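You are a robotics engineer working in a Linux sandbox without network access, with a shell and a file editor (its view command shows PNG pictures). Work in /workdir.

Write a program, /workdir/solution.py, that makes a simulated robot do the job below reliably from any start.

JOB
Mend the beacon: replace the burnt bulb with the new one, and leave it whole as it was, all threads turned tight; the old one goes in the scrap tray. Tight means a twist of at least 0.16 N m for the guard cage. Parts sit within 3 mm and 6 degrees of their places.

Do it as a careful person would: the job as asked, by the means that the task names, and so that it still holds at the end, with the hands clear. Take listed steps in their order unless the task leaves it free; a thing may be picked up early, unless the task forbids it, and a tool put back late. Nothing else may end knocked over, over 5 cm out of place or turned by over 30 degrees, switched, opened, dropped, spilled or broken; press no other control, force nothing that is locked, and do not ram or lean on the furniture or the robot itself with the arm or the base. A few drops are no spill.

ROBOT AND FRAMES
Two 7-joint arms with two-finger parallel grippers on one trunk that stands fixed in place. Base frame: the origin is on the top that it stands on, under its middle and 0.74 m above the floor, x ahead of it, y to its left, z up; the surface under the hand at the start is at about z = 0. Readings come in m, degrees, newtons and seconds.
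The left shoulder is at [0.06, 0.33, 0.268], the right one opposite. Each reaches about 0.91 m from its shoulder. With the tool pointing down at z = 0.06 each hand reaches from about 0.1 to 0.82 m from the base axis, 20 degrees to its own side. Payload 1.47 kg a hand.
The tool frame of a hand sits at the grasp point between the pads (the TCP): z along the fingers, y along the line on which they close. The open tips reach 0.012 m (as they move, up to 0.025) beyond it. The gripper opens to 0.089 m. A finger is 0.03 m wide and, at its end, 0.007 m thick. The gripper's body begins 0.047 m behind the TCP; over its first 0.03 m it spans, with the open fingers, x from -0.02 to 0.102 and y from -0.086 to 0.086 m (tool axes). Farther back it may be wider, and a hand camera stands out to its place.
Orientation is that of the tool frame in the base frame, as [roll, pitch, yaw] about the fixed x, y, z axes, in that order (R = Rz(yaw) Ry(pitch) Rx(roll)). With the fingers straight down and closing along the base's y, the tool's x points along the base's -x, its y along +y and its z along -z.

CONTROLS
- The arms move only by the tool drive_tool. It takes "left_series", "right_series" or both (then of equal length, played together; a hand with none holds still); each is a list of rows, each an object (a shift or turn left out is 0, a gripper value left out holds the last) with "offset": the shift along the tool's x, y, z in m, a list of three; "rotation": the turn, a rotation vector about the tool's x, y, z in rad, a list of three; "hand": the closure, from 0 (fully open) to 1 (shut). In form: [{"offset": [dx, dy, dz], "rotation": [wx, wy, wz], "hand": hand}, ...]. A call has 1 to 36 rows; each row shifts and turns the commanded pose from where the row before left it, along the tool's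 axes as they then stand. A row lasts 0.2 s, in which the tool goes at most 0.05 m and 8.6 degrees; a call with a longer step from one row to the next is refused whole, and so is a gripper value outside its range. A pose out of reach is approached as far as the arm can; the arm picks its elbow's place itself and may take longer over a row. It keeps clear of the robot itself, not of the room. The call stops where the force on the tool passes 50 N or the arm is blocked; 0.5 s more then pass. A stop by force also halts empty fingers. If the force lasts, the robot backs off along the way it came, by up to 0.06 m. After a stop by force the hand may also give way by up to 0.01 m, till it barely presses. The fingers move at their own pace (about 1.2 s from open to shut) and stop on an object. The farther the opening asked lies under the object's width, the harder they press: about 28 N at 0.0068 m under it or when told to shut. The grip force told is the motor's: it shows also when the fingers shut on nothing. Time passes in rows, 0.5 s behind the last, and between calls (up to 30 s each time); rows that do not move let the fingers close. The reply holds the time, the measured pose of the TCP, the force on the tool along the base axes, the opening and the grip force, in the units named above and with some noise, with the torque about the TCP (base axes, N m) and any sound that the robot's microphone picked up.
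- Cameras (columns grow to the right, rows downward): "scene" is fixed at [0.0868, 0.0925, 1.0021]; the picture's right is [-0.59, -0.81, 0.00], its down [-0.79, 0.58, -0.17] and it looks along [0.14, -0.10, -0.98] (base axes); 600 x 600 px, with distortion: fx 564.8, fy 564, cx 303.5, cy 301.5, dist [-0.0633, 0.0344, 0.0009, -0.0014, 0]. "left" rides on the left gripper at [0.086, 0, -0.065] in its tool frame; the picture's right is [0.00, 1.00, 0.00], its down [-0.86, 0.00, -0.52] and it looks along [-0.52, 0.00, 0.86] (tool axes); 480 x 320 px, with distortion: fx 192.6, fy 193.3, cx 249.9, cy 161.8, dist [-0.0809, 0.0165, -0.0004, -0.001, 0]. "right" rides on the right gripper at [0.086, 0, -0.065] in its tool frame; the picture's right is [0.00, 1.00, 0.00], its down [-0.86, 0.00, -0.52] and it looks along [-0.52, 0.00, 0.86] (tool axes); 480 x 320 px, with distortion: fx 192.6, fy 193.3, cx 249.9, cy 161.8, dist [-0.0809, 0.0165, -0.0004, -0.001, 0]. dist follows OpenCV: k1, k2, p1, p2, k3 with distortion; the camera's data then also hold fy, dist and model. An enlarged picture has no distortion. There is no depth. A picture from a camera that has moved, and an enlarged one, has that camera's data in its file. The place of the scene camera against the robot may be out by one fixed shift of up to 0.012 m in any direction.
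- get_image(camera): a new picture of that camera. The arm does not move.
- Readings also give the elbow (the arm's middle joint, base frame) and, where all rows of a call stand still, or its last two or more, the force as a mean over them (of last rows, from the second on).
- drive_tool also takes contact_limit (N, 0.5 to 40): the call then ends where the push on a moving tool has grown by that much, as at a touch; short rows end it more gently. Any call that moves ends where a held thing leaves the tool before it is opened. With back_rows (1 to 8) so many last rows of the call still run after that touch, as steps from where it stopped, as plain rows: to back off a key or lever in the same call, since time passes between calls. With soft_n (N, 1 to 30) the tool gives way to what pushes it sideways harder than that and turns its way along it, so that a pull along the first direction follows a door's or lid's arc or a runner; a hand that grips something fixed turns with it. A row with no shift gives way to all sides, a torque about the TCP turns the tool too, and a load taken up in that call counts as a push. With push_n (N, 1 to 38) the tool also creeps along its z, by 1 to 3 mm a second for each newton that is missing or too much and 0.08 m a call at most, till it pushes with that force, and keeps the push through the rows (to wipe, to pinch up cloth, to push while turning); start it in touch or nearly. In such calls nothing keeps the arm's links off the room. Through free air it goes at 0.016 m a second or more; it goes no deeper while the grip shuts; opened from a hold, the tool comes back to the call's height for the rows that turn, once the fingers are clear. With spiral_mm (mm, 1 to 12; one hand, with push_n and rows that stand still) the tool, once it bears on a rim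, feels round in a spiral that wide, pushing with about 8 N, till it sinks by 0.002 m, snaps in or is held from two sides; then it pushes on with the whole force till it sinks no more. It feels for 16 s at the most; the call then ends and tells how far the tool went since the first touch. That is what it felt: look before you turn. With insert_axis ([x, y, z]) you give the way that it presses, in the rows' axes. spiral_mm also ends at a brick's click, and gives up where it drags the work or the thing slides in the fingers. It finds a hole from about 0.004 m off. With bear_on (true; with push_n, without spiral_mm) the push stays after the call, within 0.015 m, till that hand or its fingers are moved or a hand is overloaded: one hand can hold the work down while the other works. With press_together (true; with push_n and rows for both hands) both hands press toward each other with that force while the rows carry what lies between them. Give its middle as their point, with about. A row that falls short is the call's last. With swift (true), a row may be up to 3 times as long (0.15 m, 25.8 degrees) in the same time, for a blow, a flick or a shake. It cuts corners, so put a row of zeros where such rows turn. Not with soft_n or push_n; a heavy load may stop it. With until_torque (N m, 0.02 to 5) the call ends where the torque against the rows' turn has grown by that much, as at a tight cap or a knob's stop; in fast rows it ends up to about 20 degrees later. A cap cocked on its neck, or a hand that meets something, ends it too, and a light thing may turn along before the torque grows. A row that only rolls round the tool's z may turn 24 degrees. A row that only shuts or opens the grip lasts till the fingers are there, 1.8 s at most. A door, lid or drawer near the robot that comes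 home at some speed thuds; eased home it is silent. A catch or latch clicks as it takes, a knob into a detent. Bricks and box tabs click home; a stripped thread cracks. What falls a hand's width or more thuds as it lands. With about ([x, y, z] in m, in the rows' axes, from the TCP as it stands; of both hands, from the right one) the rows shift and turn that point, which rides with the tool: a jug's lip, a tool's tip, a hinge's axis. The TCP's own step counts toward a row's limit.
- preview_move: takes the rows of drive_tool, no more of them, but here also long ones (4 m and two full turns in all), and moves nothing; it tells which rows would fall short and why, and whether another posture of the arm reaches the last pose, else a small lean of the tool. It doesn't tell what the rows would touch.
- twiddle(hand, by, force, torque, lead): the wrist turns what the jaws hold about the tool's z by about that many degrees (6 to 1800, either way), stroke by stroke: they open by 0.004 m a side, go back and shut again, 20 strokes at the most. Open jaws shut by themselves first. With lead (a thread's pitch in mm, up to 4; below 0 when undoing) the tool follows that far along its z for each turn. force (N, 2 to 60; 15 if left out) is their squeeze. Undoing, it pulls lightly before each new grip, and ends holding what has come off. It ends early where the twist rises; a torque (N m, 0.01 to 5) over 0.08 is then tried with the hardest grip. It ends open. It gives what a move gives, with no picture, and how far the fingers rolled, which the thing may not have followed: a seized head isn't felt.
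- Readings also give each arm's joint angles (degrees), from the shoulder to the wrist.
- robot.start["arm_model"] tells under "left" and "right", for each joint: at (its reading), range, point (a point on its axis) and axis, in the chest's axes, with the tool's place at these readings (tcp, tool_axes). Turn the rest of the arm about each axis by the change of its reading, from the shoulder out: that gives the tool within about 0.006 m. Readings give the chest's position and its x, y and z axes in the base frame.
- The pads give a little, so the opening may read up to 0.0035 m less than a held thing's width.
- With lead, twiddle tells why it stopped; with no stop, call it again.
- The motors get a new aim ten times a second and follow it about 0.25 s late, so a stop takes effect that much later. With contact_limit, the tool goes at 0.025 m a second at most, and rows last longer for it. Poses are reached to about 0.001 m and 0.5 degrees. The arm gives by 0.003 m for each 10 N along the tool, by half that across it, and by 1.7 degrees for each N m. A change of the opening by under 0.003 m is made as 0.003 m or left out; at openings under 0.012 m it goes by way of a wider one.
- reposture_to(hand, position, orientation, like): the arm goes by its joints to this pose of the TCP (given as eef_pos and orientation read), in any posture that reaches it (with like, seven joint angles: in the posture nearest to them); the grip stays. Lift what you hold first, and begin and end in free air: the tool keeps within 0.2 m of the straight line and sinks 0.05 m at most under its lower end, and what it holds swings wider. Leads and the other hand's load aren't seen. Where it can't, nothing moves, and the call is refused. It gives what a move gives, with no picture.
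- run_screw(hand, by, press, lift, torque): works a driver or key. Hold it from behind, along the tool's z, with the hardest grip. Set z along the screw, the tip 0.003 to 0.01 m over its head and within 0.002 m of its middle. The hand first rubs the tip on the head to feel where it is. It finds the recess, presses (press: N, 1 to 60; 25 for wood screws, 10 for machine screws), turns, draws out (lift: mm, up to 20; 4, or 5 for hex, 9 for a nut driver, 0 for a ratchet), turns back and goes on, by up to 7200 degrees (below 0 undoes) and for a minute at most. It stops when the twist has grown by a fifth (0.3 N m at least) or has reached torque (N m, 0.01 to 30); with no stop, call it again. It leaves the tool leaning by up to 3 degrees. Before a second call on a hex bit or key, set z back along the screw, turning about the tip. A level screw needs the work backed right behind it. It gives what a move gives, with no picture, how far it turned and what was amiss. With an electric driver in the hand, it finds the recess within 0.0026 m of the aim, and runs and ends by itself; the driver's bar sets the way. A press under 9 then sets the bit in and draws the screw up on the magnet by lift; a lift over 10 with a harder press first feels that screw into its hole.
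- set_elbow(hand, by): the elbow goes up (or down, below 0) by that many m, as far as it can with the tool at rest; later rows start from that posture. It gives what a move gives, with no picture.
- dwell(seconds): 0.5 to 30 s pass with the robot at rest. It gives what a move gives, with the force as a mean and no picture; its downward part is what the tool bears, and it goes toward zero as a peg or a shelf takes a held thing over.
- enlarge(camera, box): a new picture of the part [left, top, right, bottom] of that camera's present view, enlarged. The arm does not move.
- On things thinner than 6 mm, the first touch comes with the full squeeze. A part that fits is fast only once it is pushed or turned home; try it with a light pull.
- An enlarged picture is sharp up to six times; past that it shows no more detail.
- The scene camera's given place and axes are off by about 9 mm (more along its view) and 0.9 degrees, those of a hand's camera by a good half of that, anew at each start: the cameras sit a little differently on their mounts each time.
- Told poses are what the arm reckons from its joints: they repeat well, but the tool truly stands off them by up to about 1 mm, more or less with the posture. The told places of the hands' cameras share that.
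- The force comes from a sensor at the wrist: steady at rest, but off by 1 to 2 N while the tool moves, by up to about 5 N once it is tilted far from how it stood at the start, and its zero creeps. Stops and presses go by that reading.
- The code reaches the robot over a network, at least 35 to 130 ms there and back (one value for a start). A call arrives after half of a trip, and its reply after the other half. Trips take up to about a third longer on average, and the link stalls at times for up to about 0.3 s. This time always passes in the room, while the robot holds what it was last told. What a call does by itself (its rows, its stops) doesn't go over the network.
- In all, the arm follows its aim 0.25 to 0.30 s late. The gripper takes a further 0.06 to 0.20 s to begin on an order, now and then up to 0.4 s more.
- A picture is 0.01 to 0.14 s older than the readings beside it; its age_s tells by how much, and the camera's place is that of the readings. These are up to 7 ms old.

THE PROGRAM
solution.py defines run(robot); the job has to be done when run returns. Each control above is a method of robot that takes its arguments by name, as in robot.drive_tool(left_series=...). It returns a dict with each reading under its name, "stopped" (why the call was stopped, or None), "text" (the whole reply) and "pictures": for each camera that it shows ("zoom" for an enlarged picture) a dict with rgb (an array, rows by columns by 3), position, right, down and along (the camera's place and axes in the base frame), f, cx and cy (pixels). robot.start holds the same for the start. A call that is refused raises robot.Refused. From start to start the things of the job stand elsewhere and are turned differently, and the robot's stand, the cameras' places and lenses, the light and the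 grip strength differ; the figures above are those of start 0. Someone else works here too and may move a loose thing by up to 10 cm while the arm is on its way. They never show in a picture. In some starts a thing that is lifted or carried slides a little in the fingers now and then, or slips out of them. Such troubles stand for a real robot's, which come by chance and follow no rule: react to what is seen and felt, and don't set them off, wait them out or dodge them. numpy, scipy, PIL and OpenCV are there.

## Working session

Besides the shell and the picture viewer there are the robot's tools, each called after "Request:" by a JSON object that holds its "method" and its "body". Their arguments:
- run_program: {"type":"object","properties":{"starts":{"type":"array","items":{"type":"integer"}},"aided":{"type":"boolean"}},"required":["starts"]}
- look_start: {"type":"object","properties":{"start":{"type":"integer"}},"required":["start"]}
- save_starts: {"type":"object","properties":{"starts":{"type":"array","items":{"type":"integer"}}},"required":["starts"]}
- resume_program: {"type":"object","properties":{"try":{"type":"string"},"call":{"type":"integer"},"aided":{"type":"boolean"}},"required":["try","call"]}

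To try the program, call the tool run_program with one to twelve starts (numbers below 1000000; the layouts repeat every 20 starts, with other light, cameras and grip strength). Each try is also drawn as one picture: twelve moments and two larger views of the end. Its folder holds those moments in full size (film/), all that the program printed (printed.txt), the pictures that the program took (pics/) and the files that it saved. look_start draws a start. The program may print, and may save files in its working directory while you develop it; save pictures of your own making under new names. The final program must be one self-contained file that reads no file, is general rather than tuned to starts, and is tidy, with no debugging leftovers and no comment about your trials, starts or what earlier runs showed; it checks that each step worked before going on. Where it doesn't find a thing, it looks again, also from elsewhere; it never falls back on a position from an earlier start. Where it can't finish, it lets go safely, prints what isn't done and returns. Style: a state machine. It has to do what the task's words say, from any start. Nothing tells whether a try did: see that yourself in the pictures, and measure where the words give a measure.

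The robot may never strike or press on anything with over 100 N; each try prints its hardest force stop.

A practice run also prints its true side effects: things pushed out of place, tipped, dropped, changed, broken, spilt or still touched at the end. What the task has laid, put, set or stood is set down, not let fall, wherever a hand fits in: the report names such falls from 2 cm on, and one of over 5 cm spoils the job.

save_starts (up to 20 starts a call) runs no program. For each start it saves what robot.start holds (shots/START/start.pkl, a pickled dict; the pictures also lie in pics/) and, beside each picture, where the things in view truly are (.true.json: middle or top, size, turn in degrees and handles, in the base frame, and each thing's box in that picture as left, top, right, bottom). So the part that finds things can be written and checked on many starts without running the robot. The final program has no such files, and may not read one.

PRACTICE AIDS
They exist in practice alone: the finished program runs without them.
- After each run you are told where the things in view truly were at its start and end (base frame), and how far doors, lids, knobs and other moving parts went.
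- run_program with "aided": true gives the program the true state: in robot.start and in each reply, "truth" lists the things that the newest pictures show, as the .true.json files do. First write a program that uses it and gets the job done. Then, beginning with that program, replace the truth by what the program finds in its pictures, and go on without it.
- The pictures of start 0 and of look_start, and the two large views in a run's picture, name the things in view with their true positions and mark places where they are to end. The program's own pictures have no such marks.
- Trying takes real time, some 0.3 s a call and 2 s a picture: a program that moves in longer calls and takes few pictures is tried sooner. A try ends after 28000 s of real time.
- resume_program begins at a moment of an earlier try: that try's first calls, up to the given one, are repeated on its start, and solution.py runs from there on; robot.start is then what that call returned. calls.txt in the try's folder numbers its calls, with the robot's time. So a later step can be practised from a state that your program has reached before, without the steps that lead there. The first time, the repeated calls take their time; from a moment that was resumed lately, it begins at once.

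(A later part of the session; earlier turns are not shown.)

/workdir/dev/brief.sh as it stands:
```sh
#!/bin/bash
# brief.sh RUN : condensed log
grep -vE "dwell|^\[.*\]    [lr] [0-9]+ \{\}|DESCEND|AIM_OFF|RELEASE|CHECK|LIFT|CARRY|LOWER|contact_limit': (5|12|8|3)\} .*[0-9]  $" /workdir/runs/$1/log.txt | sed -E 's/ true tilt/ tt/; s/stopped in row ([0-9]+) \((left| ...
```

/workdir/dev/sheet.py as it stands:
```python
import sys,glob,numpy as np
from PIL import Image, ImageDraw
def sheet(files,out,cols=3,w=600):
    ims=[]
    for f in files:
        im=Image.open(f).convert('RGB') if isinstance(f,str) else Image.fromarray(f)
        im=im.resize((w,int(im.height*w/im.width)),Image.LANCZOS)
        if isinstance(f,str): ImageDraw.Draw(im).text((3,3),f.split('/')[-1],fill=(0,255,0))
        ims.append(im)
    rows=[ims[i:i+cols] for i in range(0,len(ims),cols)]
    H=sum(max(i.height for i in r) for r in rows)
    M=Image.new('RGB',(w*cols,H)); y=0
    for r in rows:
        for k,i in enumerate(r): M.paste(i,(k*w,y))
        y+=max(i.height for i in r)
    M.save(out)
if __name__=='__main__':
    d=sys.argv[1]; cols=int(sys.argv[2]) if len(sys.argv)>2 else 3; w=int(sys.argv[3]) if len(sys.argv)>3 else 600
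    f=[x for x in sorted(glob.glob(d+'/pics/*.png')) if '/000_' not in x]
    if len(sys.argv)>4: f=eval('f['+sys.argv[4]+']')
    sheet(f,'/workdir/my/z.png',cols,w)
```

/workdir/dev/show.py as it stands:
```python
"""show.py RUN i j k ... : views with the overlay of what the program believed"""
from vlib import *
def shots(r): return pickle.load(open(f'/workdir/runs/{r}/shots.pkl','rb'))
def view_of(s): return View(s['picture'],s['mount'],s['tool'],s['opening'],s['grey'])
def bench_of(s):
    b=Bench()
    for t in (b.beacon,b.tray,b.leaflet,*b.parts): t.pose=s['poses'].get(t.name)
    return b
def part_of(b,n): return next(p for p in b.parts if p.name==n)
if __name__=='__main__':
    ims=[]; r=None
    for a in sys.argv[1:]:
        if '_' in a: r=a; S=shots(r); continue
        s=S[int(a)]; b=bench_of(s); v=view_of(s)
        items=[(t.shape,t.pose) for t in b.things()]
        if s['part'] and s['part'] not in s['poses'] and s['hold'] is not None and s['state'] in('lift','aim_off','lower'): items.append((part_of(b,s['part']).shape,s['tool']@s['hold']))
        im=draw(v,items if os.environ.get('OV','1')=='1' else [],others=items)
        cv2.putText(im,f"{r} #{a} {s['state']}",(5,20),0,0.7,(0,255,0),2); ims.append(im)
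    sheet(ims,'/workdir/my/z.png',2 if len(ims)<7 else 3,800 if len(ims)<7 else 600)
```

Request:
{"method": "run_program", "body": {"starts": [40,41,42,43,44,45,46,47,48,49,50,51], "aided": true}}

```text
start 40: the program ran to its end; ended at 572 s after 285 calls; force stops 0; side effects: none; picture: runs/026_start40/film.png
truly, at the start (base frame, m): bulb middle [0.176, 0.198, 0.029], turned 89.0 degrees; beacon dome middle [0.29, 0.05, 0.095], turned -90.0 degrees; guard cage middle [0.29, 0.05, 0.106], turned -90.0 degrees; scrap tray top [0.3, -0.18, 0.004], turned -90.0 degrees; leaflet middle [0.611, 0.071, 0.133], turned -78.0 degrees; scrap tray middle [0.3, -0.18, 0.015], turned -90.0 degrees
truly, at the end (base frame, m): bulb middle [0.29, 0.05, 0.087], turned 90.0 degrees; beacon dome middle [0.29, 0.049, 0.095], turned -91.0 degrees; guard cage middle [0.29, 0.05, 0.106], turned -25.0 degrees; burnt bulb middle [0.3, -0.18, 0.033], turned -90.0 degrees; scrap tray top [0.3, -0.18, 0.004], turned -90.0 degrees; box of beacon domes middle [0.68, 0.65, 0.05], turned -87.0 degrees; box of spare seals middle [0.695, -0.585, 0.03], turned -86.0 degrees
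The beacon is mended; the cage was turned to 0.29 N m.

start 41: the program ran to its end; ended at 527 s after 268 calls; force stops 0; side effects: none; picture: runs/026_start41/film.png
truly, at the start (base frame, m): bulb middle [0.281, 0.296, 0.029], turned -77.0 degrees; beacon dome middle [0.29, 0.05, 0.095], turned -90.0 degrees; guard cage middle [0.29, 0.05, 0.106], turned -90.0 degrees; scrap tray top [0.3, -0.18, 0.004], turned -90.0 degrees; leaflet middle [0.56, -0.029, 0.133], turned -79.0 degrees; scrap tray middle [0.3, -0.18, 0.015], turned -90.0 degrees
truly, at the end (base frame, m): bulb middle [0.29, 0.05, 0.087], turned -150.0 degrees; beacon dome middle [0.291, 0.05, 0.095], turned -90.0 degrees; guard cage middle [0.29, 0.05, 0.106], turned -88.0 degrees; burnt bulb middle [0.299, -0.18, 0.033], turned -90.0 degrees; scrap tray top [0.3, -0.18, 0.004], turned -90.0 degrees; box of beacon domes middle [0.68, 0.65, 0.05], turned -87.0 degrees; box of spare seals middle [0.695, -0.585, 0.03], turned -86.0 degrees
The beacon is mended; the cage was turned to 0.29 N m.

start 42: the program ran to its end; ended at 516 s after 278 calls; force stops 0; side effects: none; picture: runs/026_start42/film.png
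truly, at the start (base frame, m): bulb middle [0.175, 0.163, 0.029], turned 152.0 degrees; beacon dome middle [0.29, 0.1, 0.095], turned -90.0 degrees; guard cage middle [0.29, 0.1, 0.106], turned -90.0 degrees; scrap tray top [0.3, -0.13, 0.004], turned -90.0 degrees; leaflet middle [0.521, 0.143, 0.133], turned -100.0 degrees; scrap tray middle [0.3, -0.13, 0.015], turned -90.0 degrees
truly, at the end (base frame, m): beacon dome middle [0.291, 0.1, 0.095], turned -90.0 degrees; guard cage middle [0.29, 0.1, 0.106], turned -27.0 degrees; burnt bulb middle [0.3, -0.13, 0.033], turned -91.0 degrees; scrap tray top [0.3, -0.13, 0.004], turned -90.0 degrees; box of beacon domes middle [0.68, 0.7, 0.05], turned -87.0 degrees; box of spare seals middle [0.695, -0.535, 0.03], turned -86.0 degrees
The beacon is mended; the cage was turned to 0.30 N m.

start 43: the program ran to its end; ended at 528 s after 272 calls; force stops 0; side effects: none; picture: runs/026_start43/film.png
truly, at the start (base frame, m): bulb middle [0.405, -0.032, 0.029], turned 116.0 degrees; beacon dome middle [0.29, -0.05, 0.095], turned -90.0 degrees; guard cage middle [0.29, -0.05, 0.106], turned -90.0 degrees; scrap tray top [0.3, -0.28, 0.004], turned -90.0 degrees; leaflet middle [0.623, -0.122, 0.133], turned -85.0 degrees; scrap tray middle [0.3, -0.28, 0.015], turned -90.0 degrees
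truly, at the end (base frame, m): bulb middle [0.29, -0.05, 0.087], turned 90.0 degrees; beacon dome middle [0.29, -0.05, 0.095], turned -82.0 degrees; guard cage middle [0.29, -0.05, 0.106], turned -25.0 degrees; burnt bulb middle [0.299, -0.28, 0.033], turned -90.0 degrees; scrap tray top [0.3, -0.28, 0.004], turned -90.0 degrees; box of beacon domes middle [0.68, 0.55, 0.05], turned -87.0 degrees; box of spare seals middle [0.695, -0.685, 0.03], turned -86.0 degrees
The beacon is mended; the cage was turned to 0.30 N m.

start 44: the program ran to its end; ended at 576 s after 304 calls; force stops 0; side effects: none; picture: runs/026_start44/film.png
truly, at the start (base frame, m): bulb middle [0.241, 0.221, 0.029], turned -78.0 degrees; beacon dome middle [0.34, 0.15, 0.095], turned -90.0 degrees; guard cage middle [0.34, 0.15, 0.106], turned -90.0 degrees; scrap tray top [0.35, -0.08, 0.004], turned -90.0 degrees; leaflet middle [0.599, 0.175, 0.133], turned -77.0 degrees; scrap tray middle [0.35, -0.08, 0.015], turned -90.0 degrees
truly, at the end (base frame, m): bulb middle [0.34, 0.15, 0.087], turned -90.0 degrees; beacon dome middle [0.341, 0.15, 0.095], turned -90.0 degrees; guard cage middle [0.34, 0.15, 0.106], turned -25.0 degrees; burnt bulb middle [0.35, -0.08, 0.033], turned -90.0 degrees; scrap tray top [0.35, -0.08, 0.004], turned -90.0 degrees
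The beacon is mended; the cage was turned to 0.30 N m.

start 45: the program ran to its end; ended at 510 s after 272 calls; force stops 0; side effects: none; picture: runs/026_start45/film.png
truly, at the start (base frame, m): bulb middle [0.46, 0.185, 0.029], turned -139.0 degrees; beacon dome middle [0.34, 0.15, 0.095], turned -90.0 degrees; guard cage middle [0.34, 0.15, 0.106], turned -90.0 degrees; scrap tray top [0.35, -0.08, 0.004], turned -90.0 degrees; scrap tray middle [0.35, -0.08, 0.015], turned -90.0 degrees; leaflet middle [0.633, 0.18, 0.133], turned -94.0 degrees
truly, at the end (base frame, m): bulb middle [0.34, 0.15, 0.087], turned -149.0 degrees; beacon dome middle [0.341, 0.15, 0.095], turned -90.0 degrees; guard cage middle [0.34, 0.15, 0.106], turned -85.0 degrees; burnt bulb middle [0.349, -0.08, 0.033], turned -90.0 degrees; scrap tray top [0.35, -0.08, 0.004], turned -90.0 degrees
The beacon is mended; the cage was turned to 0.29 N m.

start 46: the program ran to its end; ended at 771 s after 415 calls; force stops 1, the hardest at 50 N; side effects: none; picture: runs/026_start46/film.png
truly, at the start (base frame, m): bulb middle [0.258, 0.187, 0.029], turned 70.0 degrees; beacon dome middle [0.29, 0.0, 0.095], turned -90.0 degrees; guard cage middle [0.29, 0.0, 0.106], turned -90.0 degrees; scrap tray top [0.3, -0.23, 0.004], turned -90.0 degrees; leaflet middle [0.588, -0.1, 0.133], turned -75.0 degrees; scrap tray middle [0.3, -0.23, 0.015], turned -90.0 degrees
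truly, at the end (base frame, m): bulb middle [0.258, 0.187, 0.029], turned 70.0 degrees; holding collar middle [0.29, 0.0, 0.075], turned -90.0 degrees; beacon dome middle [0.462, 0.14, 0.037], turned -95.0 degrees; guard cage middle [0.458, -0.023, 0.048], turned -99.0 degrees; burnt bulb middle [0.29, 0.0, 0.087], turned -90.0 degrees; scrap tray top [0.3, -0.23, 0.004], turned -90.0 degrees; box of beacon domes middle [0.68, 0.6, 0.05], turned -87.0 degrees; box of spare seals middle [0.695, -0.635, 0.03], turned -86.0 degrees
Stopped, as the holding collar could not be placed. Not done: scrap the burnt bulb, fit the new bulb, fit the holding collar, fit the dome, fit the guard cage, tighten the cage.

start 47: the program ran to its end; ended at 570 s after 305 calls; force stops 0; side effects: none; picture: runs/026_start47/film.png
truly, at the start (base frame, m): bulb middle [0.18, 0.124, 0.029], turned -97.0 degrees; beacon dome middle [0.29, 0.0, 0.095], turned -90.0 degrees; guard cage middle [0.29, 0.0, 0.106], turned -90.0 degrees; scrap tray top [0.3, -0.23, 0.004], turned -90.0 degrees; leaflet middle [0.581, 0.05, 0.133], turned -102.0 degrees; scrap tray middle [0.3, -0.23, 0.015], turned -90.0 degrees
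truly, at the end (base frame, m): bulb middle [0.291, 0.0, 0.087], turned -90.0 degrees; beacon dome middle [0.29, 0.0, 0.095], turned -82.0 degrees; guard cage middle [0.29, 0.0, 0.106], turned 147.0 degrees; burnt bulb middle [0.3, -0.23, 0.033], turned -90.0 degrees; scrap tray top [0.3, -0.23, 0.004], turned -90.0 degrees; box of beacon domes middle [0.68, 0.6, 0.05], turned -87.0 degrees; box of spare seals middle [0.695, -0.635, 0.03], turned -86.0 degrees
The beacon is mended; the cage was turned to 0.39 N m.

start 48: the program ran to its end; ended at 556 s after 279 calls; force stops 0; side effects: none; picture: runs/026_start48/film.png
truly, at the start (base frame, m): bulb middle [0.292, 0.124, 0.029], turned -24.0 degrees; beacon dome middle [0.29, -0.05, 0.095], turned -90.0 degrees; guard cage middle [0.29, -0.05, 0.106], turned -90.0 degrees; scrap tray top [0.3, -0.28, 0.004], turned -90.0 degrees; leaflet middle [0.551, -0.103, 0.133], turned -78.0 degrees; scrap tray middle [0.3, -0.28, 0.015], turned -90.0 degrees
truly, at the end (base frame, m): bulb middle [0.29, -0.05, 0.087], turned -31.0 degrees; beacon dome middle [0.291, -0.05, 0.095], turned -90.0 degrees; guard cage middle [0.29, -0.05, 0.106], turned -25.0 degrees; burnt bulb middle [0.298, -0.281, 0.033], turned -90.0 degrees; scrap tray top [0.3, -0.28, 0.004], turned -90.0 degrees; box of beacon domes middle [0.68, 0.55, 0.05], turned -87.0 degrees; box of spare seals middle [0.695, -0.685, 0.03], turned -86.0 degrees
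The beacon is mended; the cage was turned to 0.29 N m.

start 49: the program ran to its end; ended at 517 s after 280 calls; force stops 0; side effects: none; picture: runs/026_start49/film.png
truly, at the start (base frame, m): bulb middle [0.134, 0.002, 0.029], turned 58.0 degrees; beacon dome middle [0.29, -0.05, 0.095], turned -90.0 degrees; guard cage middle [0.29, -0.05, 0.106], turned -90.0 degrees; scrap tray top [0.3, -0.28, 0.004], turned -90.0 degrees; leaflet middle [0.539, -0.031, 0.133], turned -94.0 degrees; scrap tray middle [0.3, -0.28, 0.015], turned -90.0 degrees
truly, at the end (base frame, m): beacon dome middle [0.291, -0.05, 0.095], turned -90.0 degrees; guard cage middle [0.29, -0.05, 0.106], turned -26.0 degrees; burnt bulb middle [0.299, -0.281, 0.033], turned -91.0 degrees; scrap tray top [0.3, -0.28, 0.004], turned -90.0 degrees; box of beacon domes middle [0.68, 0.55, 0.05], turned -87.0 degrees; box of spare seals middle [0.695, -0.685, 0.03], turned -86.0 degrees
The beacon is mended; the cage was turned to 0.29 N m.

start 50: the program ran to its end; ended at 547 s after 295 calls; force stops 0; side effects: none; picture: runs/026_start50/film.png
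truly, at the start (base frame, m): bulb middle [0.188, 0.041, 0.029], turned 149.0 degrees; beacon dome middle [0.34, 0.05, 0.095], turned -90.0 degrees; guard cage middle [0.34, 0.05, 0.106], turned -90.0 degrees; scrap tray top [0.35, -0.18, 0.004], turned -90.0 degrees; scrap tray middle [0.35, -0.18, 0.015], turned -90.0 degrees; leaflet middle [0.606, 0.032, 0.133], turned -108.0 degrees
truly, at the end (base frame, m): bulb middle [0.34, 0.05, 0.087], turned 150.0 degrees; beacon dome middle [0.34, 0.049, 0.095], turned -90.0 degrees; guard cage middle [0.34, 0.05, 0.106], turned -85.0 degrees; burnt bulb middle [0.35, -0.18, 0.033], turned -90.0 degrees; scrap tray top [0.35, -0.18, 0.004], turned -90.0 degrees; box of beacon domes middle [0.73, 0.65, 0.05], turned -87.0 degrees
The beacon is mended; the cage was turned to 0.30 N m.

start 51: the program ran to its end; ended at 533 s after 281 calls; force stops 0; side effects: none; picture: runs/026_start51/film.png
truly, at the start (base frame, m): bulb middle [0.223, 0.144, 0.029], turned 124.0 degrees; beacon dome middle [0.34, 0.05, 0.095], turned -90.0 degrees; guard cage middle [0.34, 0.05, 0.106], turned -90.0 degrees; scrap tray top [0.35, -0.18, 0.004], turned -90.0 degrees; scrap tray middle [0.35, -0.18, 0.015], turned -90.0 degrees; leaflet middle [0.613, -0.042, 0.133], turned -106.0 degrees
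truly, at the end (base frame, m): bulb middle [0.34, 0.05, 0.087], turned 150.0 degrees; beacon dome middle [0.341, 0.05, 0.095], turned -89.0 degrees; guard cage middle [0.34, 0.05, 0.106], turned -27.0 degrees; burnt bulb middle [0.35, -0.18, 0.033], turned -90.0 degrees; scrap tray top [0.35, -0.18, 0.004], turned -90.0 degrees; box of beacon domes middle [0.73, 0.65, 0.05], turned -87.0 degrees
The beacon is mended; the cage was turned to 0.30 N m.
```

```bash
cd /workdir; python3 dev/odd.py 026 900; dev/brief.sh 026_start46 190 | sed -n 12,75p
```

```text
026_start40 t=572.2 moves 9 upsets 0 handovers 0 twist 0.29 trouble None cpu 81
    96:confirm#20 cage 0.53 err1.3; 215:slid dome 6mm sw0
026_start41 t=526.7 moves 9 upsets 0 handovers 0 twist 0.29 trouble None cpu 42
    64:in_hand#12 cage 0.51 err0.9
026_start42 t=516.1 moves 9 upsets 0 handovers 0 twist 0.3 trouble None cpu 48
    71:in_hand#14 cage 0.46 err0.9; 74:in_hand#15 cage 0.55 err0.6; 74:slid cage 6mm sw0
026_start43 t=527.5 moves 9 upsets 0 handovers 0 twist 0.3 trouble None cpu 47
    72:slid cage 8mm sw0; 136:slid burnt bulb 4mm sw0; 144:confirm#29 burnt bulb 0.75 err2.3
026_start44 t=576.3 moves 12 upsets 0 handovers 2 twist 0.3 trouble None cpu 51
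    139:confirm#28 new bulb 0.0 err74.6; 139:SEARCH new bulb; 143:confirm#30 new bulb 0.49 err1.2; 154:CHANGE_ARM new bulb; 240:CHANGE_ARM cage
026_start45 t=510.0 moves 9 upsets 0 handovers 0 twist 0.29 trouble None cpu 47
026_start46 t=771.0 moves 19 upsets 2 handovers 0 twist None trouble the holding collar could not be placed cpu 147
    57:UPSET new bulb ; the commanded pose is now the measured; 59:SEARCH new bulb; 103:slid cage 5mm sw1; 115:BACK_OUT cage; 116:RETRY_CARRY cage; 131:BACK_OUT cage; 132:RETRY_CARRY cage; 148:BACK_OUT cage; 149:RETRY_CARRY cage; 152:slid cage 11mm sw0; 166:BACK_OUT cage; 167:RETRY_CARRY cage; 183:BACK_OUT cage; 184:RETRY_CARRY cage; 199:BACK_OUT cage; 200:RETRY_CARRY cage; 215:BACK_OUT cage; 216:RETRY_CARRY cage; 231:BACK_OUT cage; 232:RETRY_CARRY cage; 247:BACK_OUT cage; 248:RETRY_CARRY cage; 264:BACK_OUT cage; 265:RETRY_CARRY cage; 280:BACK_OUT cage; 281:RETRY_CARRY cage; 297:BACK_OUT cage; 298:RETRY_CARRY cage; 313:BACK_OUT cage; 314:RETRY_CARRY cage; 320:slid cage 10mm sw10; 329:BACK_OUT cage; 330:RETRY_CARRY cage; 345:BACK_OUT cage; 346:RETRY_CARRY cage; 361:BACK_OUT cage; 362:UPSET cage  the part has left the fingers; 364:SEARCH cage; 368:confirm#87 cage 0.4 err1.3; 401:BACK_OUT dome 
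026_start47 t=569.6 moves 10 upsets 1 handovers 0 twist 0.39 trouble None cpu 53
    69:UPSET cage  the part has left the fingers; 71:SEARCH cage; 75:confirm#13 cage 0.66 err3.4; 121:slid dome 19mm sw0; 186:slid new bulb 5mm sw0
026_start48 t=556.0 moves 9 upsets 0 handovers 0 twist 0.29 trouble None cpu 64
    138:slid burnt bulb 8mm sw1
026_start49 t=517.4 moves 9 upsets 0 handovers 0 twist 0.29 trouble None cpu 45
026_start50 t=547.2 moves 9 upsets 0 handovers 0 twist 0.3 trouble None cpu 46
    72:in_hand#14 cage 0.54 err1.0; 83:confirm#16 cage 0.48 err1.4; 83:SEARCH cage; 87:confirm#18 cage 0.46 err1.7; 223:spiral
026_start51 t=532.7 moves 9 upsets 0 handovers 0 twist 0.3 trouble None cpu 41
[ 38   93.8]   find_flat #11 5.1s leaflet 0.50 (567.6 -102.1 0.0) tilt 0.0 yaw -77
[ 41  103.7]   find_flat #12 4.6s leaflet 0.49 (458.4 150.1 -0.0) tilt 0.0 yaw -136 ERR (-129.6 250.1) tt 0 yaw -75.0
[ 45  114.2]   find_flat #13 5.1s leaflet 0.40 (428.6 -36.2 -0.0) tilt 0.0 yaw -63
[ 48  122.3]   find_flat #14 0.6s scrap tray 0.83 (302.1 -216.3 0.0) tilt 0.0 yaw 91
[ 51  127.3]   find_flat #15 0.7s scrap tray 0.93 (300.2 -230.4 0.0) tilt 0.0 yaw 90 ERR (0.2 -0.4) tt 0 yaw -90.0
[ 51  127.3] SEARCH new bulb  left elbow (167.9 279.1 541.0)
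[ 54  132.1]   candidates #16 3.4s new bulb [0] 0.64 (616.6 82.5 29.0) tilt 2.4 yaw 38 ERR (358.6 -104.5 -0.0) tt 0 yaw 70.0 | 0.54 (257.3 186.6 29.1) tilt 0.6 yaw 7 ERR (-0.7 -0.4 0.1) true
[ 55  132.1]   confirm #17 0.2s new bulb 0.43 (614.1 86.5 29.0) tilt 3.5 yaw 44 ERR (356.1 -100.5 -0.0) tt 0 yaw 70.0
[ 57  140.1] UPSET new bulb  left elbow (236.2 319.1 507.8) STOP14 ol passed its limit at 50 N (the readings are from after the stop); the commanded pose is now the measured one
[ 57  140.1] RECOVER new bulb  left elbow (236.2 319.1 507.8)
[ 59  143.5] SEARCH new bulb  left elbow (225.9 316.9 514.9)
[ 62  147.0]   candidates #18 3.1s new bulb [0] 0.64 (257.5 186.4 29.1) tilt 0.6 yaw 12 ERR (-0.5 -0.6 0.1) tt 0 yaw 70.0 | 0.34 (592.9 110.7 29.0) tilt 2.7 yaw 44 ERR (334.9 -76.3 -0.0) tru
[ 63  147.0]   confirm #19 0.2s new bulb 0.65 (257.7 186.9 29.2) tilt 0.4 yaw 71 ERR (-0.3 -0.1 0.2) tt 0 yaw 70.0
[ 63  147.0] APPROACH guard cage TABLE left elbow (23.0 284.1 560.0)
[ 67  155.1]   confirm #20 0.6s guard cage 0.65 (289.9 0.1 106.0) tilt 0.0 yaw -90 ERR (-0.1 0.1 0.0) tt 0 yaw -90.0
[ 70  160.9]    l 15 {'cl': 5} p=(289.6 -1.3 163.6) F=[-0.5, 0.0, 0.1] Tz=0.0 w=0.0536 j7=-92.3 e=0.53  ['stops so far: 1, the hardest at 50 N']
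[ 70  160.9] UNSCREW guard cage TABLE left elbow (-46.8 227.0 525.9)
[ 98  221.7]    l 7 {'cl': 8} p=(289.7 -0.8 180.0) F=[-0.4, -0.1, -1.5] Tz=0.0 w=0.0317 j7=112.1 e=0.43  ['stops so far: 1, the hardest at 50 N']
[ 99  225.3]    l 15 {'cl': 12} p=(290.2 -1.0 253.6) F=[-0.3, 0.1, -1.4] Tz=0.0 w=0.0317 j7=114.2 e=0.45  ['stops so far: 1, the hardest at 50 N']
[100  225.3]   in_hand #21 1.6s guard cage 0.68 hold (1.1 -0.6 108.2) swing 1.0 | (289.9 -1.2 193.2) tilt 0.9 yaw 132 ERR (-0.1 -0.2 0.2) tt 1 yaw -48.0
[103  231.1]   in_hand #22 0.9s guard cage 0.70 hold (1.2 -0.5 110.6) swing 0.9 | (479.5 -0.4 155.1) tilt 0.9 yaw 123 ERR (-0.5 0.6 0.1) tt 1 yaw -57.0
[105  236.7]    l 36 {'cl': 3} p=(480.8 -0.9 189.6) F=[-0.9, -0.6, -0.3] Tz=0.0 w=0.0317 j7=95.8 e=0.46 STOP13  ['stops so far: 1, the hardest at 50 N']
[106  236.7]   in_hand #23 0.9s guard cage 0.74 hold (1.0 -0.4 110.7) swing 0.8 | (479.6 -1.4 126.6) tilt 0.9 yaw 123 ERR (-0.4 -0.4 -0.4) tt 1 yaw -57.0
[109  241.6]    l 27 {'cl': 3} p=(481.6 -0.3 190.0) F=[-1.6, -0.7, -0.6] Tz=-0.01 w=0.0317 j7=95.7 e=0.46 STOP3 o ['stops so far: 1, the hardest at 50 N']
[110  241.6]   in_hand #24 0.9s guard cage 0.75 hold (0.8 -0.5 110.8) swing 0.7 | (480.5 -0.8 127.2) tilt 0.9 yaw 123 ERR (-0.5 0.2 0.2) tt 1 yaw -57.0
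[113  246.6]    l 27 {'cl': 3} p=(481.5 -0.2 189.7) F=[-1.1, -0.6, -0.2] Tz=-0.02 w=0.0313 j7=95.7 e=0.46 STOP4 o ['stops so far: 1, the hardest at 50 N']
[114  246.6]   in_hand #25 0.9s guard cage 0.74 hold (0.6 -0.5 110.8) swing 0.6 | (480.6 -0.5 126.5) tilt 0.7 yaw 123 ERR (-0.4 0.5 0.5) tt 1 yaw -57.0
[115  248.9] BACK_OUT guard cage TABLE left elbow (70.1 100.9 458.0)
[116  252.3]    l 14 {'cl': 12} p=(482.2 0.7 259.9) F=[-0.4, -0.4, -1.3] Tz=0.0 w=0.0313 j7=98.4 e=0.47  ['stops so far: 1, the hardest at 50 N']
[119  254.6]   in_hand #26 0.9s guard cage 0.68 hold (0.6 -0.5 110.8) swing 0.6 | (481.0 -20.1 158.4) tilt 0.7 yaw 123 ERR (0.0 -0.1 0.4) tt 1 yaw -57.0
[121  261.4]    l 36 {'cl': 3} p=(480.8 -20.6 179.0) F=[-0.3, -0.4, -1.3] Tz=0.0 w=0.0313 j7=97.6 e=0.45 STOP19  ['stops so far: 1, the hardest at 50 N']
[122  261.4]   in_hand #27 0.9s guard cage 0.72 hold (0.4 -0.6 110.9) swing 0.5 | (480.3 -21.1 116.2) tilt 0.6 yaw 123 ERR (0.3 -0.1 0.2) tt 1 yaw -57.0
[125  266.6]    l 23 {'cl': 3} p=(479.8 -19.6 176.0) F=[-1.6, -0.8, -0.4] Tz=0.0 w=0.0313 j7=97.4 e=0.45 STOP5 o ['stops so far: 1, the hardest at 50 N']
[126  266.6]   in_hand #28 0.9s guard cage 0.71 hold (0.4 -0.6 110.9) swing 0.5 | (478.6 -20.2 112.8) tilt 0.6 yaw 123 ERR (-0.4 -0.2 -0.2) tt 1 yaw -57.0
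[129  271.5]    l 22 {'cl': 3} p=(481.7 -20.3 178.3) F=[-1.2, -0.5, -0.7] Tz=-0.01 w=0.0313 j7=97.5 e=0.45 STOP3 o ['stops so far: 1, the hardest at 50 N']
[130  271.5]   in_hand #29 1.0s guard cage 0.72 hold (0.1 -0.7 111.0) swing 0.4 | (480.5 -20.9 115.3) tilt 0.5 yaw 123 ERR (-0.5 0.1 0.3) tt 1 yaw -57.0
[131  273.9] BACK_OUT guard cage TABLE left elbow (71.8 94.0 448.9)
[132  277.8]    l 16 {'cl': 12} p=(481.6 -19.3 259.0) F=[-0.3, -0.4, -1.5] Tz=0.0 w=0.0313 j7=100.5 e=0.47  ['stops so far: 1, the hardest at 50 N']
[135  280.1]   in_hand #30 0.9s guard cage 0.65 hold (0.1 -0.7 111.0) swing 0.4 | (481.2 -39.4 157.1) tilt 0.4 yaw 123 ERR (0.2 -0.4 0.1) tt 1 yaw -57.0
[137  287.9]    l 36 {'cl': 3} p=(480.0 -41.1 166.8) F=[-2.1, -0.9, -0.2] Tz=0.0 w=0.0313 j7=99.3 e=0.44 STOP24  ['stops so far: 1, the hardest at 50 N']
[139  289.0]   in_hand #31 0.9s guard cage 0.71 hold (-0.4 -0.7 111.0) swing 0.3 | (479.2 -41.3 103.8) tilt 0.3 yaw 123 ERR (0.2 -0.3 -0.2) tt 0 yaw -57.0
[142  293.8]    l 18 {'cl': 3} p=(480.7 -39.2 167.7) F=[-1.7, -0.9, -0.9] Tz=-0.01 w=0.0313 j7=99.0 e=0.44 STOP3 o ['stops so far: 1, the hardest at 50 N']
[143  293.8]   in_hand #32 0.9s guard cage 0.70 hold (-0.6 -0.8 111.1) swing 0.3 | (479.8 -40.4 104.6) tilt 0.3 yaw 123 ERR (-0.2 -0.4 -0.4) tt 0 yaw -57.0
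[146  298.6]    l 18 {'cl': 3} p=(481.6 -38.8 169.7) F=[-0.4, -0.6, -1.4] Tz=0.0 w=0.0313 j7=99.1 e=0.44 STOP3 o ['stops so far: 1, the hardest at 50 N']
[147  298.6]   in_hand #33 0.9s guard cage 0.71 hold (-0.6 -0.8 111.1) swing 0.3 | (481.3 -39.8 107.0) tilt 0.1 yaw 123 ERR (-0.7 0.2 0.0) tt 0 yaw -57.0
[148  301.0] BACK_OUT guard cage TABLE left elbow (74.9 89.1 441.0)
[149  305.2]    l 18 {'cl': 12} p=(482.0 -37.5 259.2) F=[-0.2, -0.8, -1.5] Tz=-0.01 w=0.0313 j7=102.3 e=0.46  ['stops so far: 1, the hardest at 50 N']
[152  307.5]   in_hand #34 0.8s guard cage 0.71 hold (-0.9 -0.6 116.2) swing 0.3 | (460.8 -59.4 152.7) tilt 0.2 yaw 124 ERR (-0.2 -0.4 -0.3) tt 0 yaw -57.0
[154  317.6]    l 36 {'cl': 3} p=(459.8 -58.7 130.6) F=[-0.1, -0.5, -1.4] Tz=0.0 w=0.0313 j7=100.3 e=0.43  ['stops so far: 1, the hardest at 50 N']
[156  320.4]    l 23 {'cl': 3} p=(459.2 -59.3 128.2) F=[-1.0, -0.6, -0.7] Tz=0.0 w=0.0313 j7=100.2 e=0.43 STOP5 o ['stops so far: 1, the hardest at 50 N']
[157  320.4]   in_hand #35 0.9s guard cage 0.66 hold (-1.1 -0.6 116.3) swing 0.4 | (458.3 -60.7 60.1) tilt 0.4 yaw 123 ERR (-0.7 -0.7 0.1) tt 0 yaw -57.0
[160  325.4]    l 24 {'cl': 3} p=(461.0 -57.5 131.5) F=[-1.0, -1.0, -1.2] Tz=0.0 w=0.0313 j7=100.1 e=0.43 STOP4 o ['stops so far: 1, the hardest at 50 N']
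[161  325.4]   in_hand #36 1.0s guard cage 0.68 hold (-1.3 -0.6 116.3) swing 0.4 | (460.2 -59.2 63.1) tilt 0.5 yaw 123 ERR (0.2 -0.2 0.1) tt 0 yaw -57.0
[164  331.1]    l 27 {'cl': 3} p=(461.1 -58.6 131.9) F=[-0.9, -0.4, -0.9] Tz=0.0 w=0.0313 j7=100.2 e=0.43 STOP7 o ['stops so far: 1, the hardest at 50 N']
[165  331.1]   in_hand #37 1.0s guard cage 0.65 hold (-1.4 -0.6 116.4) swing 0.5 | (460.4 -60.2 63.4) tilt 0.5 yaw 123 ERR (-0.6 -0.2 -0.6) tt 0 yaw -57.0
[166  333.5] BACK_OUT guard cage TABLE left elbow (62.0 79.1 428.0)
[167  339.4]    l 26 {'cl': 12} p=(462.0 -57.7 265.4) F=[-0.1, -0.5, -1.5] Tz=0.0 w=0.0313 j7=105.1 e=0.46  ['stops so far: 1, the hardest at 50 N']
[170  341.7]   in_hand #38 0.8s guard cage 0.69 hold (-1.2 -0.6 116.3) swing 0.5 | (461.1 -38.4 158.3) tilt 0.5 yaw 124 ERR (0.1 -0.4 -0.7) tt 0 yaw -57.0
[172  351.9]    l 36 {'cl': 3} p=(460.4 -39.5 137.5) F=[-1.4, -0.6, -0.1] Tz=0.0 w=0.0313 j7=98.3 e=0.43  ['stops so far: 1, the hardest at 50 N']
[173  353.1]    l 2 {'cl': 3} p=(459.9 -39.3 134.6) F=[-0.3, -0.3, -1.3] Tz=0.01 w=0.0313 j7=98.0 e=0.43 STOP2 o ['stops so far: 1, the hardest at 50 N']
[174  353.1]   in_hand #39 1.1s guard cage 0.66 hold (-2.3 -1.0 116.3) swing 0.9 | (458.5 -41.7 66.5) tilt 1.2 yaw 123 ERR (-0.5 -0.7 -0.5) tt 1 yaw -57.0
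[177  358.2]    l 3 {'cl': 3} p=(462.4 -36.8 137.0) F=[-0.3, -0.8, -1.6] Tz=-0.01 w=0.0313 j7=97.7 e=0.43 STOP3 o ['stops so far: 1, the hardest at 50 N']
[178  358.2]   in_hand #40 0.9s guard cage 0.64 hold (-2.9 -1.4 116.4) swing 1.3 | (460.8 -39.4 68.7) tilt 1.4 yaw 123 ERR (-0.2 -0.4 -0.3) tt 2 yaw -57.0
[181  363.8]    l 4 {'cl': 3} p=(462.1 -36.2 133.1) F=[-1.2, -0.6, -1.2] Tz=0.0 w=0.0313 j7=97.3 e=0.43 STOP4 o ['stops so far: 1, the hardest at 50 N']
```

View /workdir/runs/026_start46/film.png

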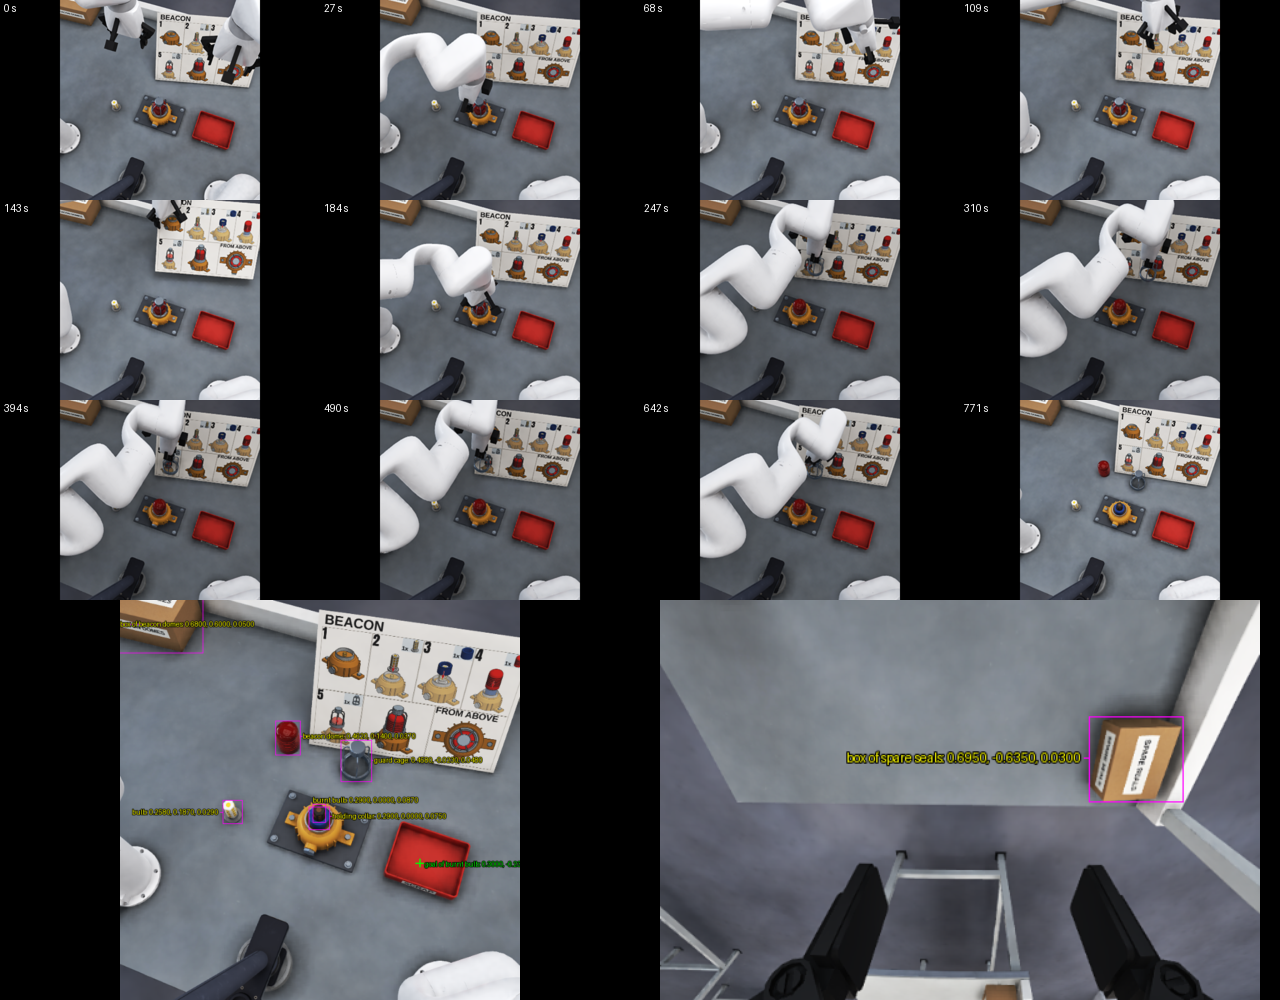

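```bash
cd /workdir && dev/brief.sh 026_start46 190 | sed -n 1,14p; grep -h "find_flat.*leaflet" runs/02[0-6]*/log.txt | awk '{print $(NF>12?7:7)}' >/dev/null; for r in runs/02[0356]*; do echo -n "$(basename $r): "; grep "find_flat.*leaflet" $r/log.txt | sed -E 's/.*leaflet ([0-9.]+) .*ERR (\([^)]*\)).*/\1\2/; s/.*leaflet ([0-9.]+) .*/\1/' | tr '\n' ' '; echo; done; cat dev/vlib.py; cd dev; OV=0 python3 show.py 026_start46 5 6 7 8 9 10 11 12 13
```

```text
[  0    0.0] SURVEY   left elbow (23.0 367.8 561.1)
[  5    8.1]   find_flat #0 0.8s beacon 0.74 (290.8 4.7 -0.0) tilt 0.0 yaw -90
[  5    8.1] CALIBRATE   left elbow (47.0 349.0 565.1)
[ 17   25.8]   calibrate #4 1.2s 4 views 0.80 mount (-3.4 -3.1 -4.8) [-0.06  0.12 -0.25] beacon (289.8 -0.2 -0.0) tilt 0.0 yaw -90
[ 17   25.8] TAKE_STOCK   left elbow (-40.9 303.0 547.0)
[ 20   30.2]   find_flat #5 3.3s leaflet 0.69 (589.6 -98.1 -0.0) tilt 0.0 yaw -75 ERR (1.6 1.9) tt 0 yaw -75.0
[ 23   40.5]   find_flat #6 6.4s leaflet 0.57 (403.8 135.2 0.0) tilt 0.0 yaw -114 ERR (-184.2 235.2) tt 0 yaw -75.0
[ 26   51.3]   find_flat #7 5.3s leaflet 0.49 (611.2 -182.6 -0.0) tilt 0.0 yaw -75
[ 29   61.8]   find_flat #8 5.6s leaflet 0.40 (537.4 0.6 -0.0) tilt 0.0 yaw -125 ERR (-50.6 100.6) tt 0 yaw -75.0
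[ 32   71.5]   find_flat #9 7.9s leaflet 0.97 (587.8 -98.8 -0.0) tilt 0.0 yaw -75 ERR (-0.2 1.2) tt 0 yaw -75.0
[ 35   82.6]   find_flat #10 6.5s leaflet 0.48 (399.4 143.8 0.0) tilt 0.0 yaw -119 ERR (-188.6 243.8) tt 0 yaw -75.0
[ 38   93.8]   find_flat #11 5.1s leaflet 0.50 (567.6 -102.1 0.0) tilt 0.0 yaw -77
[ 41  103.7]   find_flat #12 4.6s leaflet 0.49 (458.4 150.1 -0.0) tilt 0.0 yaw -136 ERR (-129.6 250.1) tt 0 yaw -75.0
[ 45  114.2]   find_flat #13 5.1s leaflet 0.40 (428.6 -36.2 -0.0) tilt 0.0 yaw -63
020_start13: 0.96(4.2 -6.2) 0.67(1.2 -7.3) 
020_start14: 0.83(1.3 -1.9) 0.54(-2.0 -7.8) 
020_start15: 0.89 0.87(0.7 6.1) 
020_start16: 0.90(2.6 -3.5) 0.88(1.5 -5.7) 
023_start14: 0.86(0.6 -1.2) 0.61(45.1 121.0) 0.61(-159.9 -94.7) 0.88(2.1 -1.8) 0.87(4.6 6.1) 
023_start17: 0.82(2.1 -0.3) 0.71(-0.4 8.4) 
023_start18: 0.84(2.7 -1.6) 0.83(1.6 -7.7) 
023_start19: 0.95(3.7 -5.1) 0.72(1.8 -6.2) 
025_start22: 0.80(-0.1 -4.5) 0.63(0.2 11.0) 0.65(-2.2 -8.0) 0.71(-2.1 -7.3) 
026_start40: 0.25(-123.9 -155.0) 0.70(-0.8 -0.9) 0.41(-183.4 249.4) 0.49 0.75(14.0 9.7) 0.20(-119.3 268.5) 0.97(2.1 -1.5) 0.64(-1.7 8.0) 
026_start41: 0.83(1.0 1.8) 0.68(-0.6 6.9) 
026_start42: 0.99(2.2 -3.4) 0.84(0.1 -2.9) 
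026_start43: 0.88 0.83(2.0 6.4) 
026_start44: 0.78(3.1 -2.9) 0.81(2.3 -8.6) 
026_start45: 0.78(8.1 80.7) 0.60(0.1 -11.3) 0.84(-0.2 -8.1) 
026_start46: 0.69(1.6 1.9) 0.57(-184.2 235.2) 0.49 0.40(-50.6 100.6) 0.97(-0.2 1.2) 0.48(-188.6 243.8) 0.50 0.49(-129.6 250.1) 0.40 
026_start47: 0.99(2.3 -3.9) 0.83(1.5 5.8) 
026_start48: 0.97(0.3 1.3) 0.69(-2.1 6.4) 
026_start49: 0.92(1.1 -6.3) 0.80(-1.7 -8.4) 
026_start50: 1.00(1.0 -9.4) 0.67(-0.9 -7.8) 
026_start51: 1.00(1.3 -4.9) 0.70(-1.2 -5.5) 
import sys,pickle,glob,os,time
for f in ('a_geometry','b_shapes','c_vision','d_bench'): exec(open(f'/workdir/src/{f}.py').read())
np.set_printoptions(precision=2,suppress=True,linewidth=200)
from sheet import sheet
RUNS=['013_start1','013_start2']+[f'014_start{i}' for i in range(3,13)]
def load(d): return pickle.load(open(f'/workdir/runs/{d}/shots.pkl','rb'))
def mkview(s,mount=None,grey=None,h='left'):
    st=s['state']; p=list(s['pics'].values())[0]
    tool=frame(st[h+'_eef_pos'],Rotation.from_euler('xyz',st[h+'_orientation'],degrees=True).as_matrix())
    return View(p,np.eye(4) if mount is None else mount,tool,st[h+'_gripper_width'],grey)
def truth(s): return {t['name']:t for t in s['truth'] if 'centre' in t}
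def draw(view,items,k=2,others=()):
    im=cv2.resize(np.clip(view.rgb,0,255).astype(np.uint8),None,fx=k,fy=k,interpolation=cv2.INTER_CUBIC)
    for shape,pose in items:
        r=max(1.0,0.5*MM/view.pixel_size(pose[:3,3]))
        P,px,n,o,w=view.match(shape,pose,[a for a in others if a[0] is not shape],r)
        for q,ok in zip(px,(w>0)&(abs(o)<r)):
            cv2.circle(im,tuple(np.round(((q+0.5)*k-0.5)*8).astype(int).tolist()),9,(0,255,0) if ok else (255,0,255),-1,cv2.LINE_AA,3)
    return im
```

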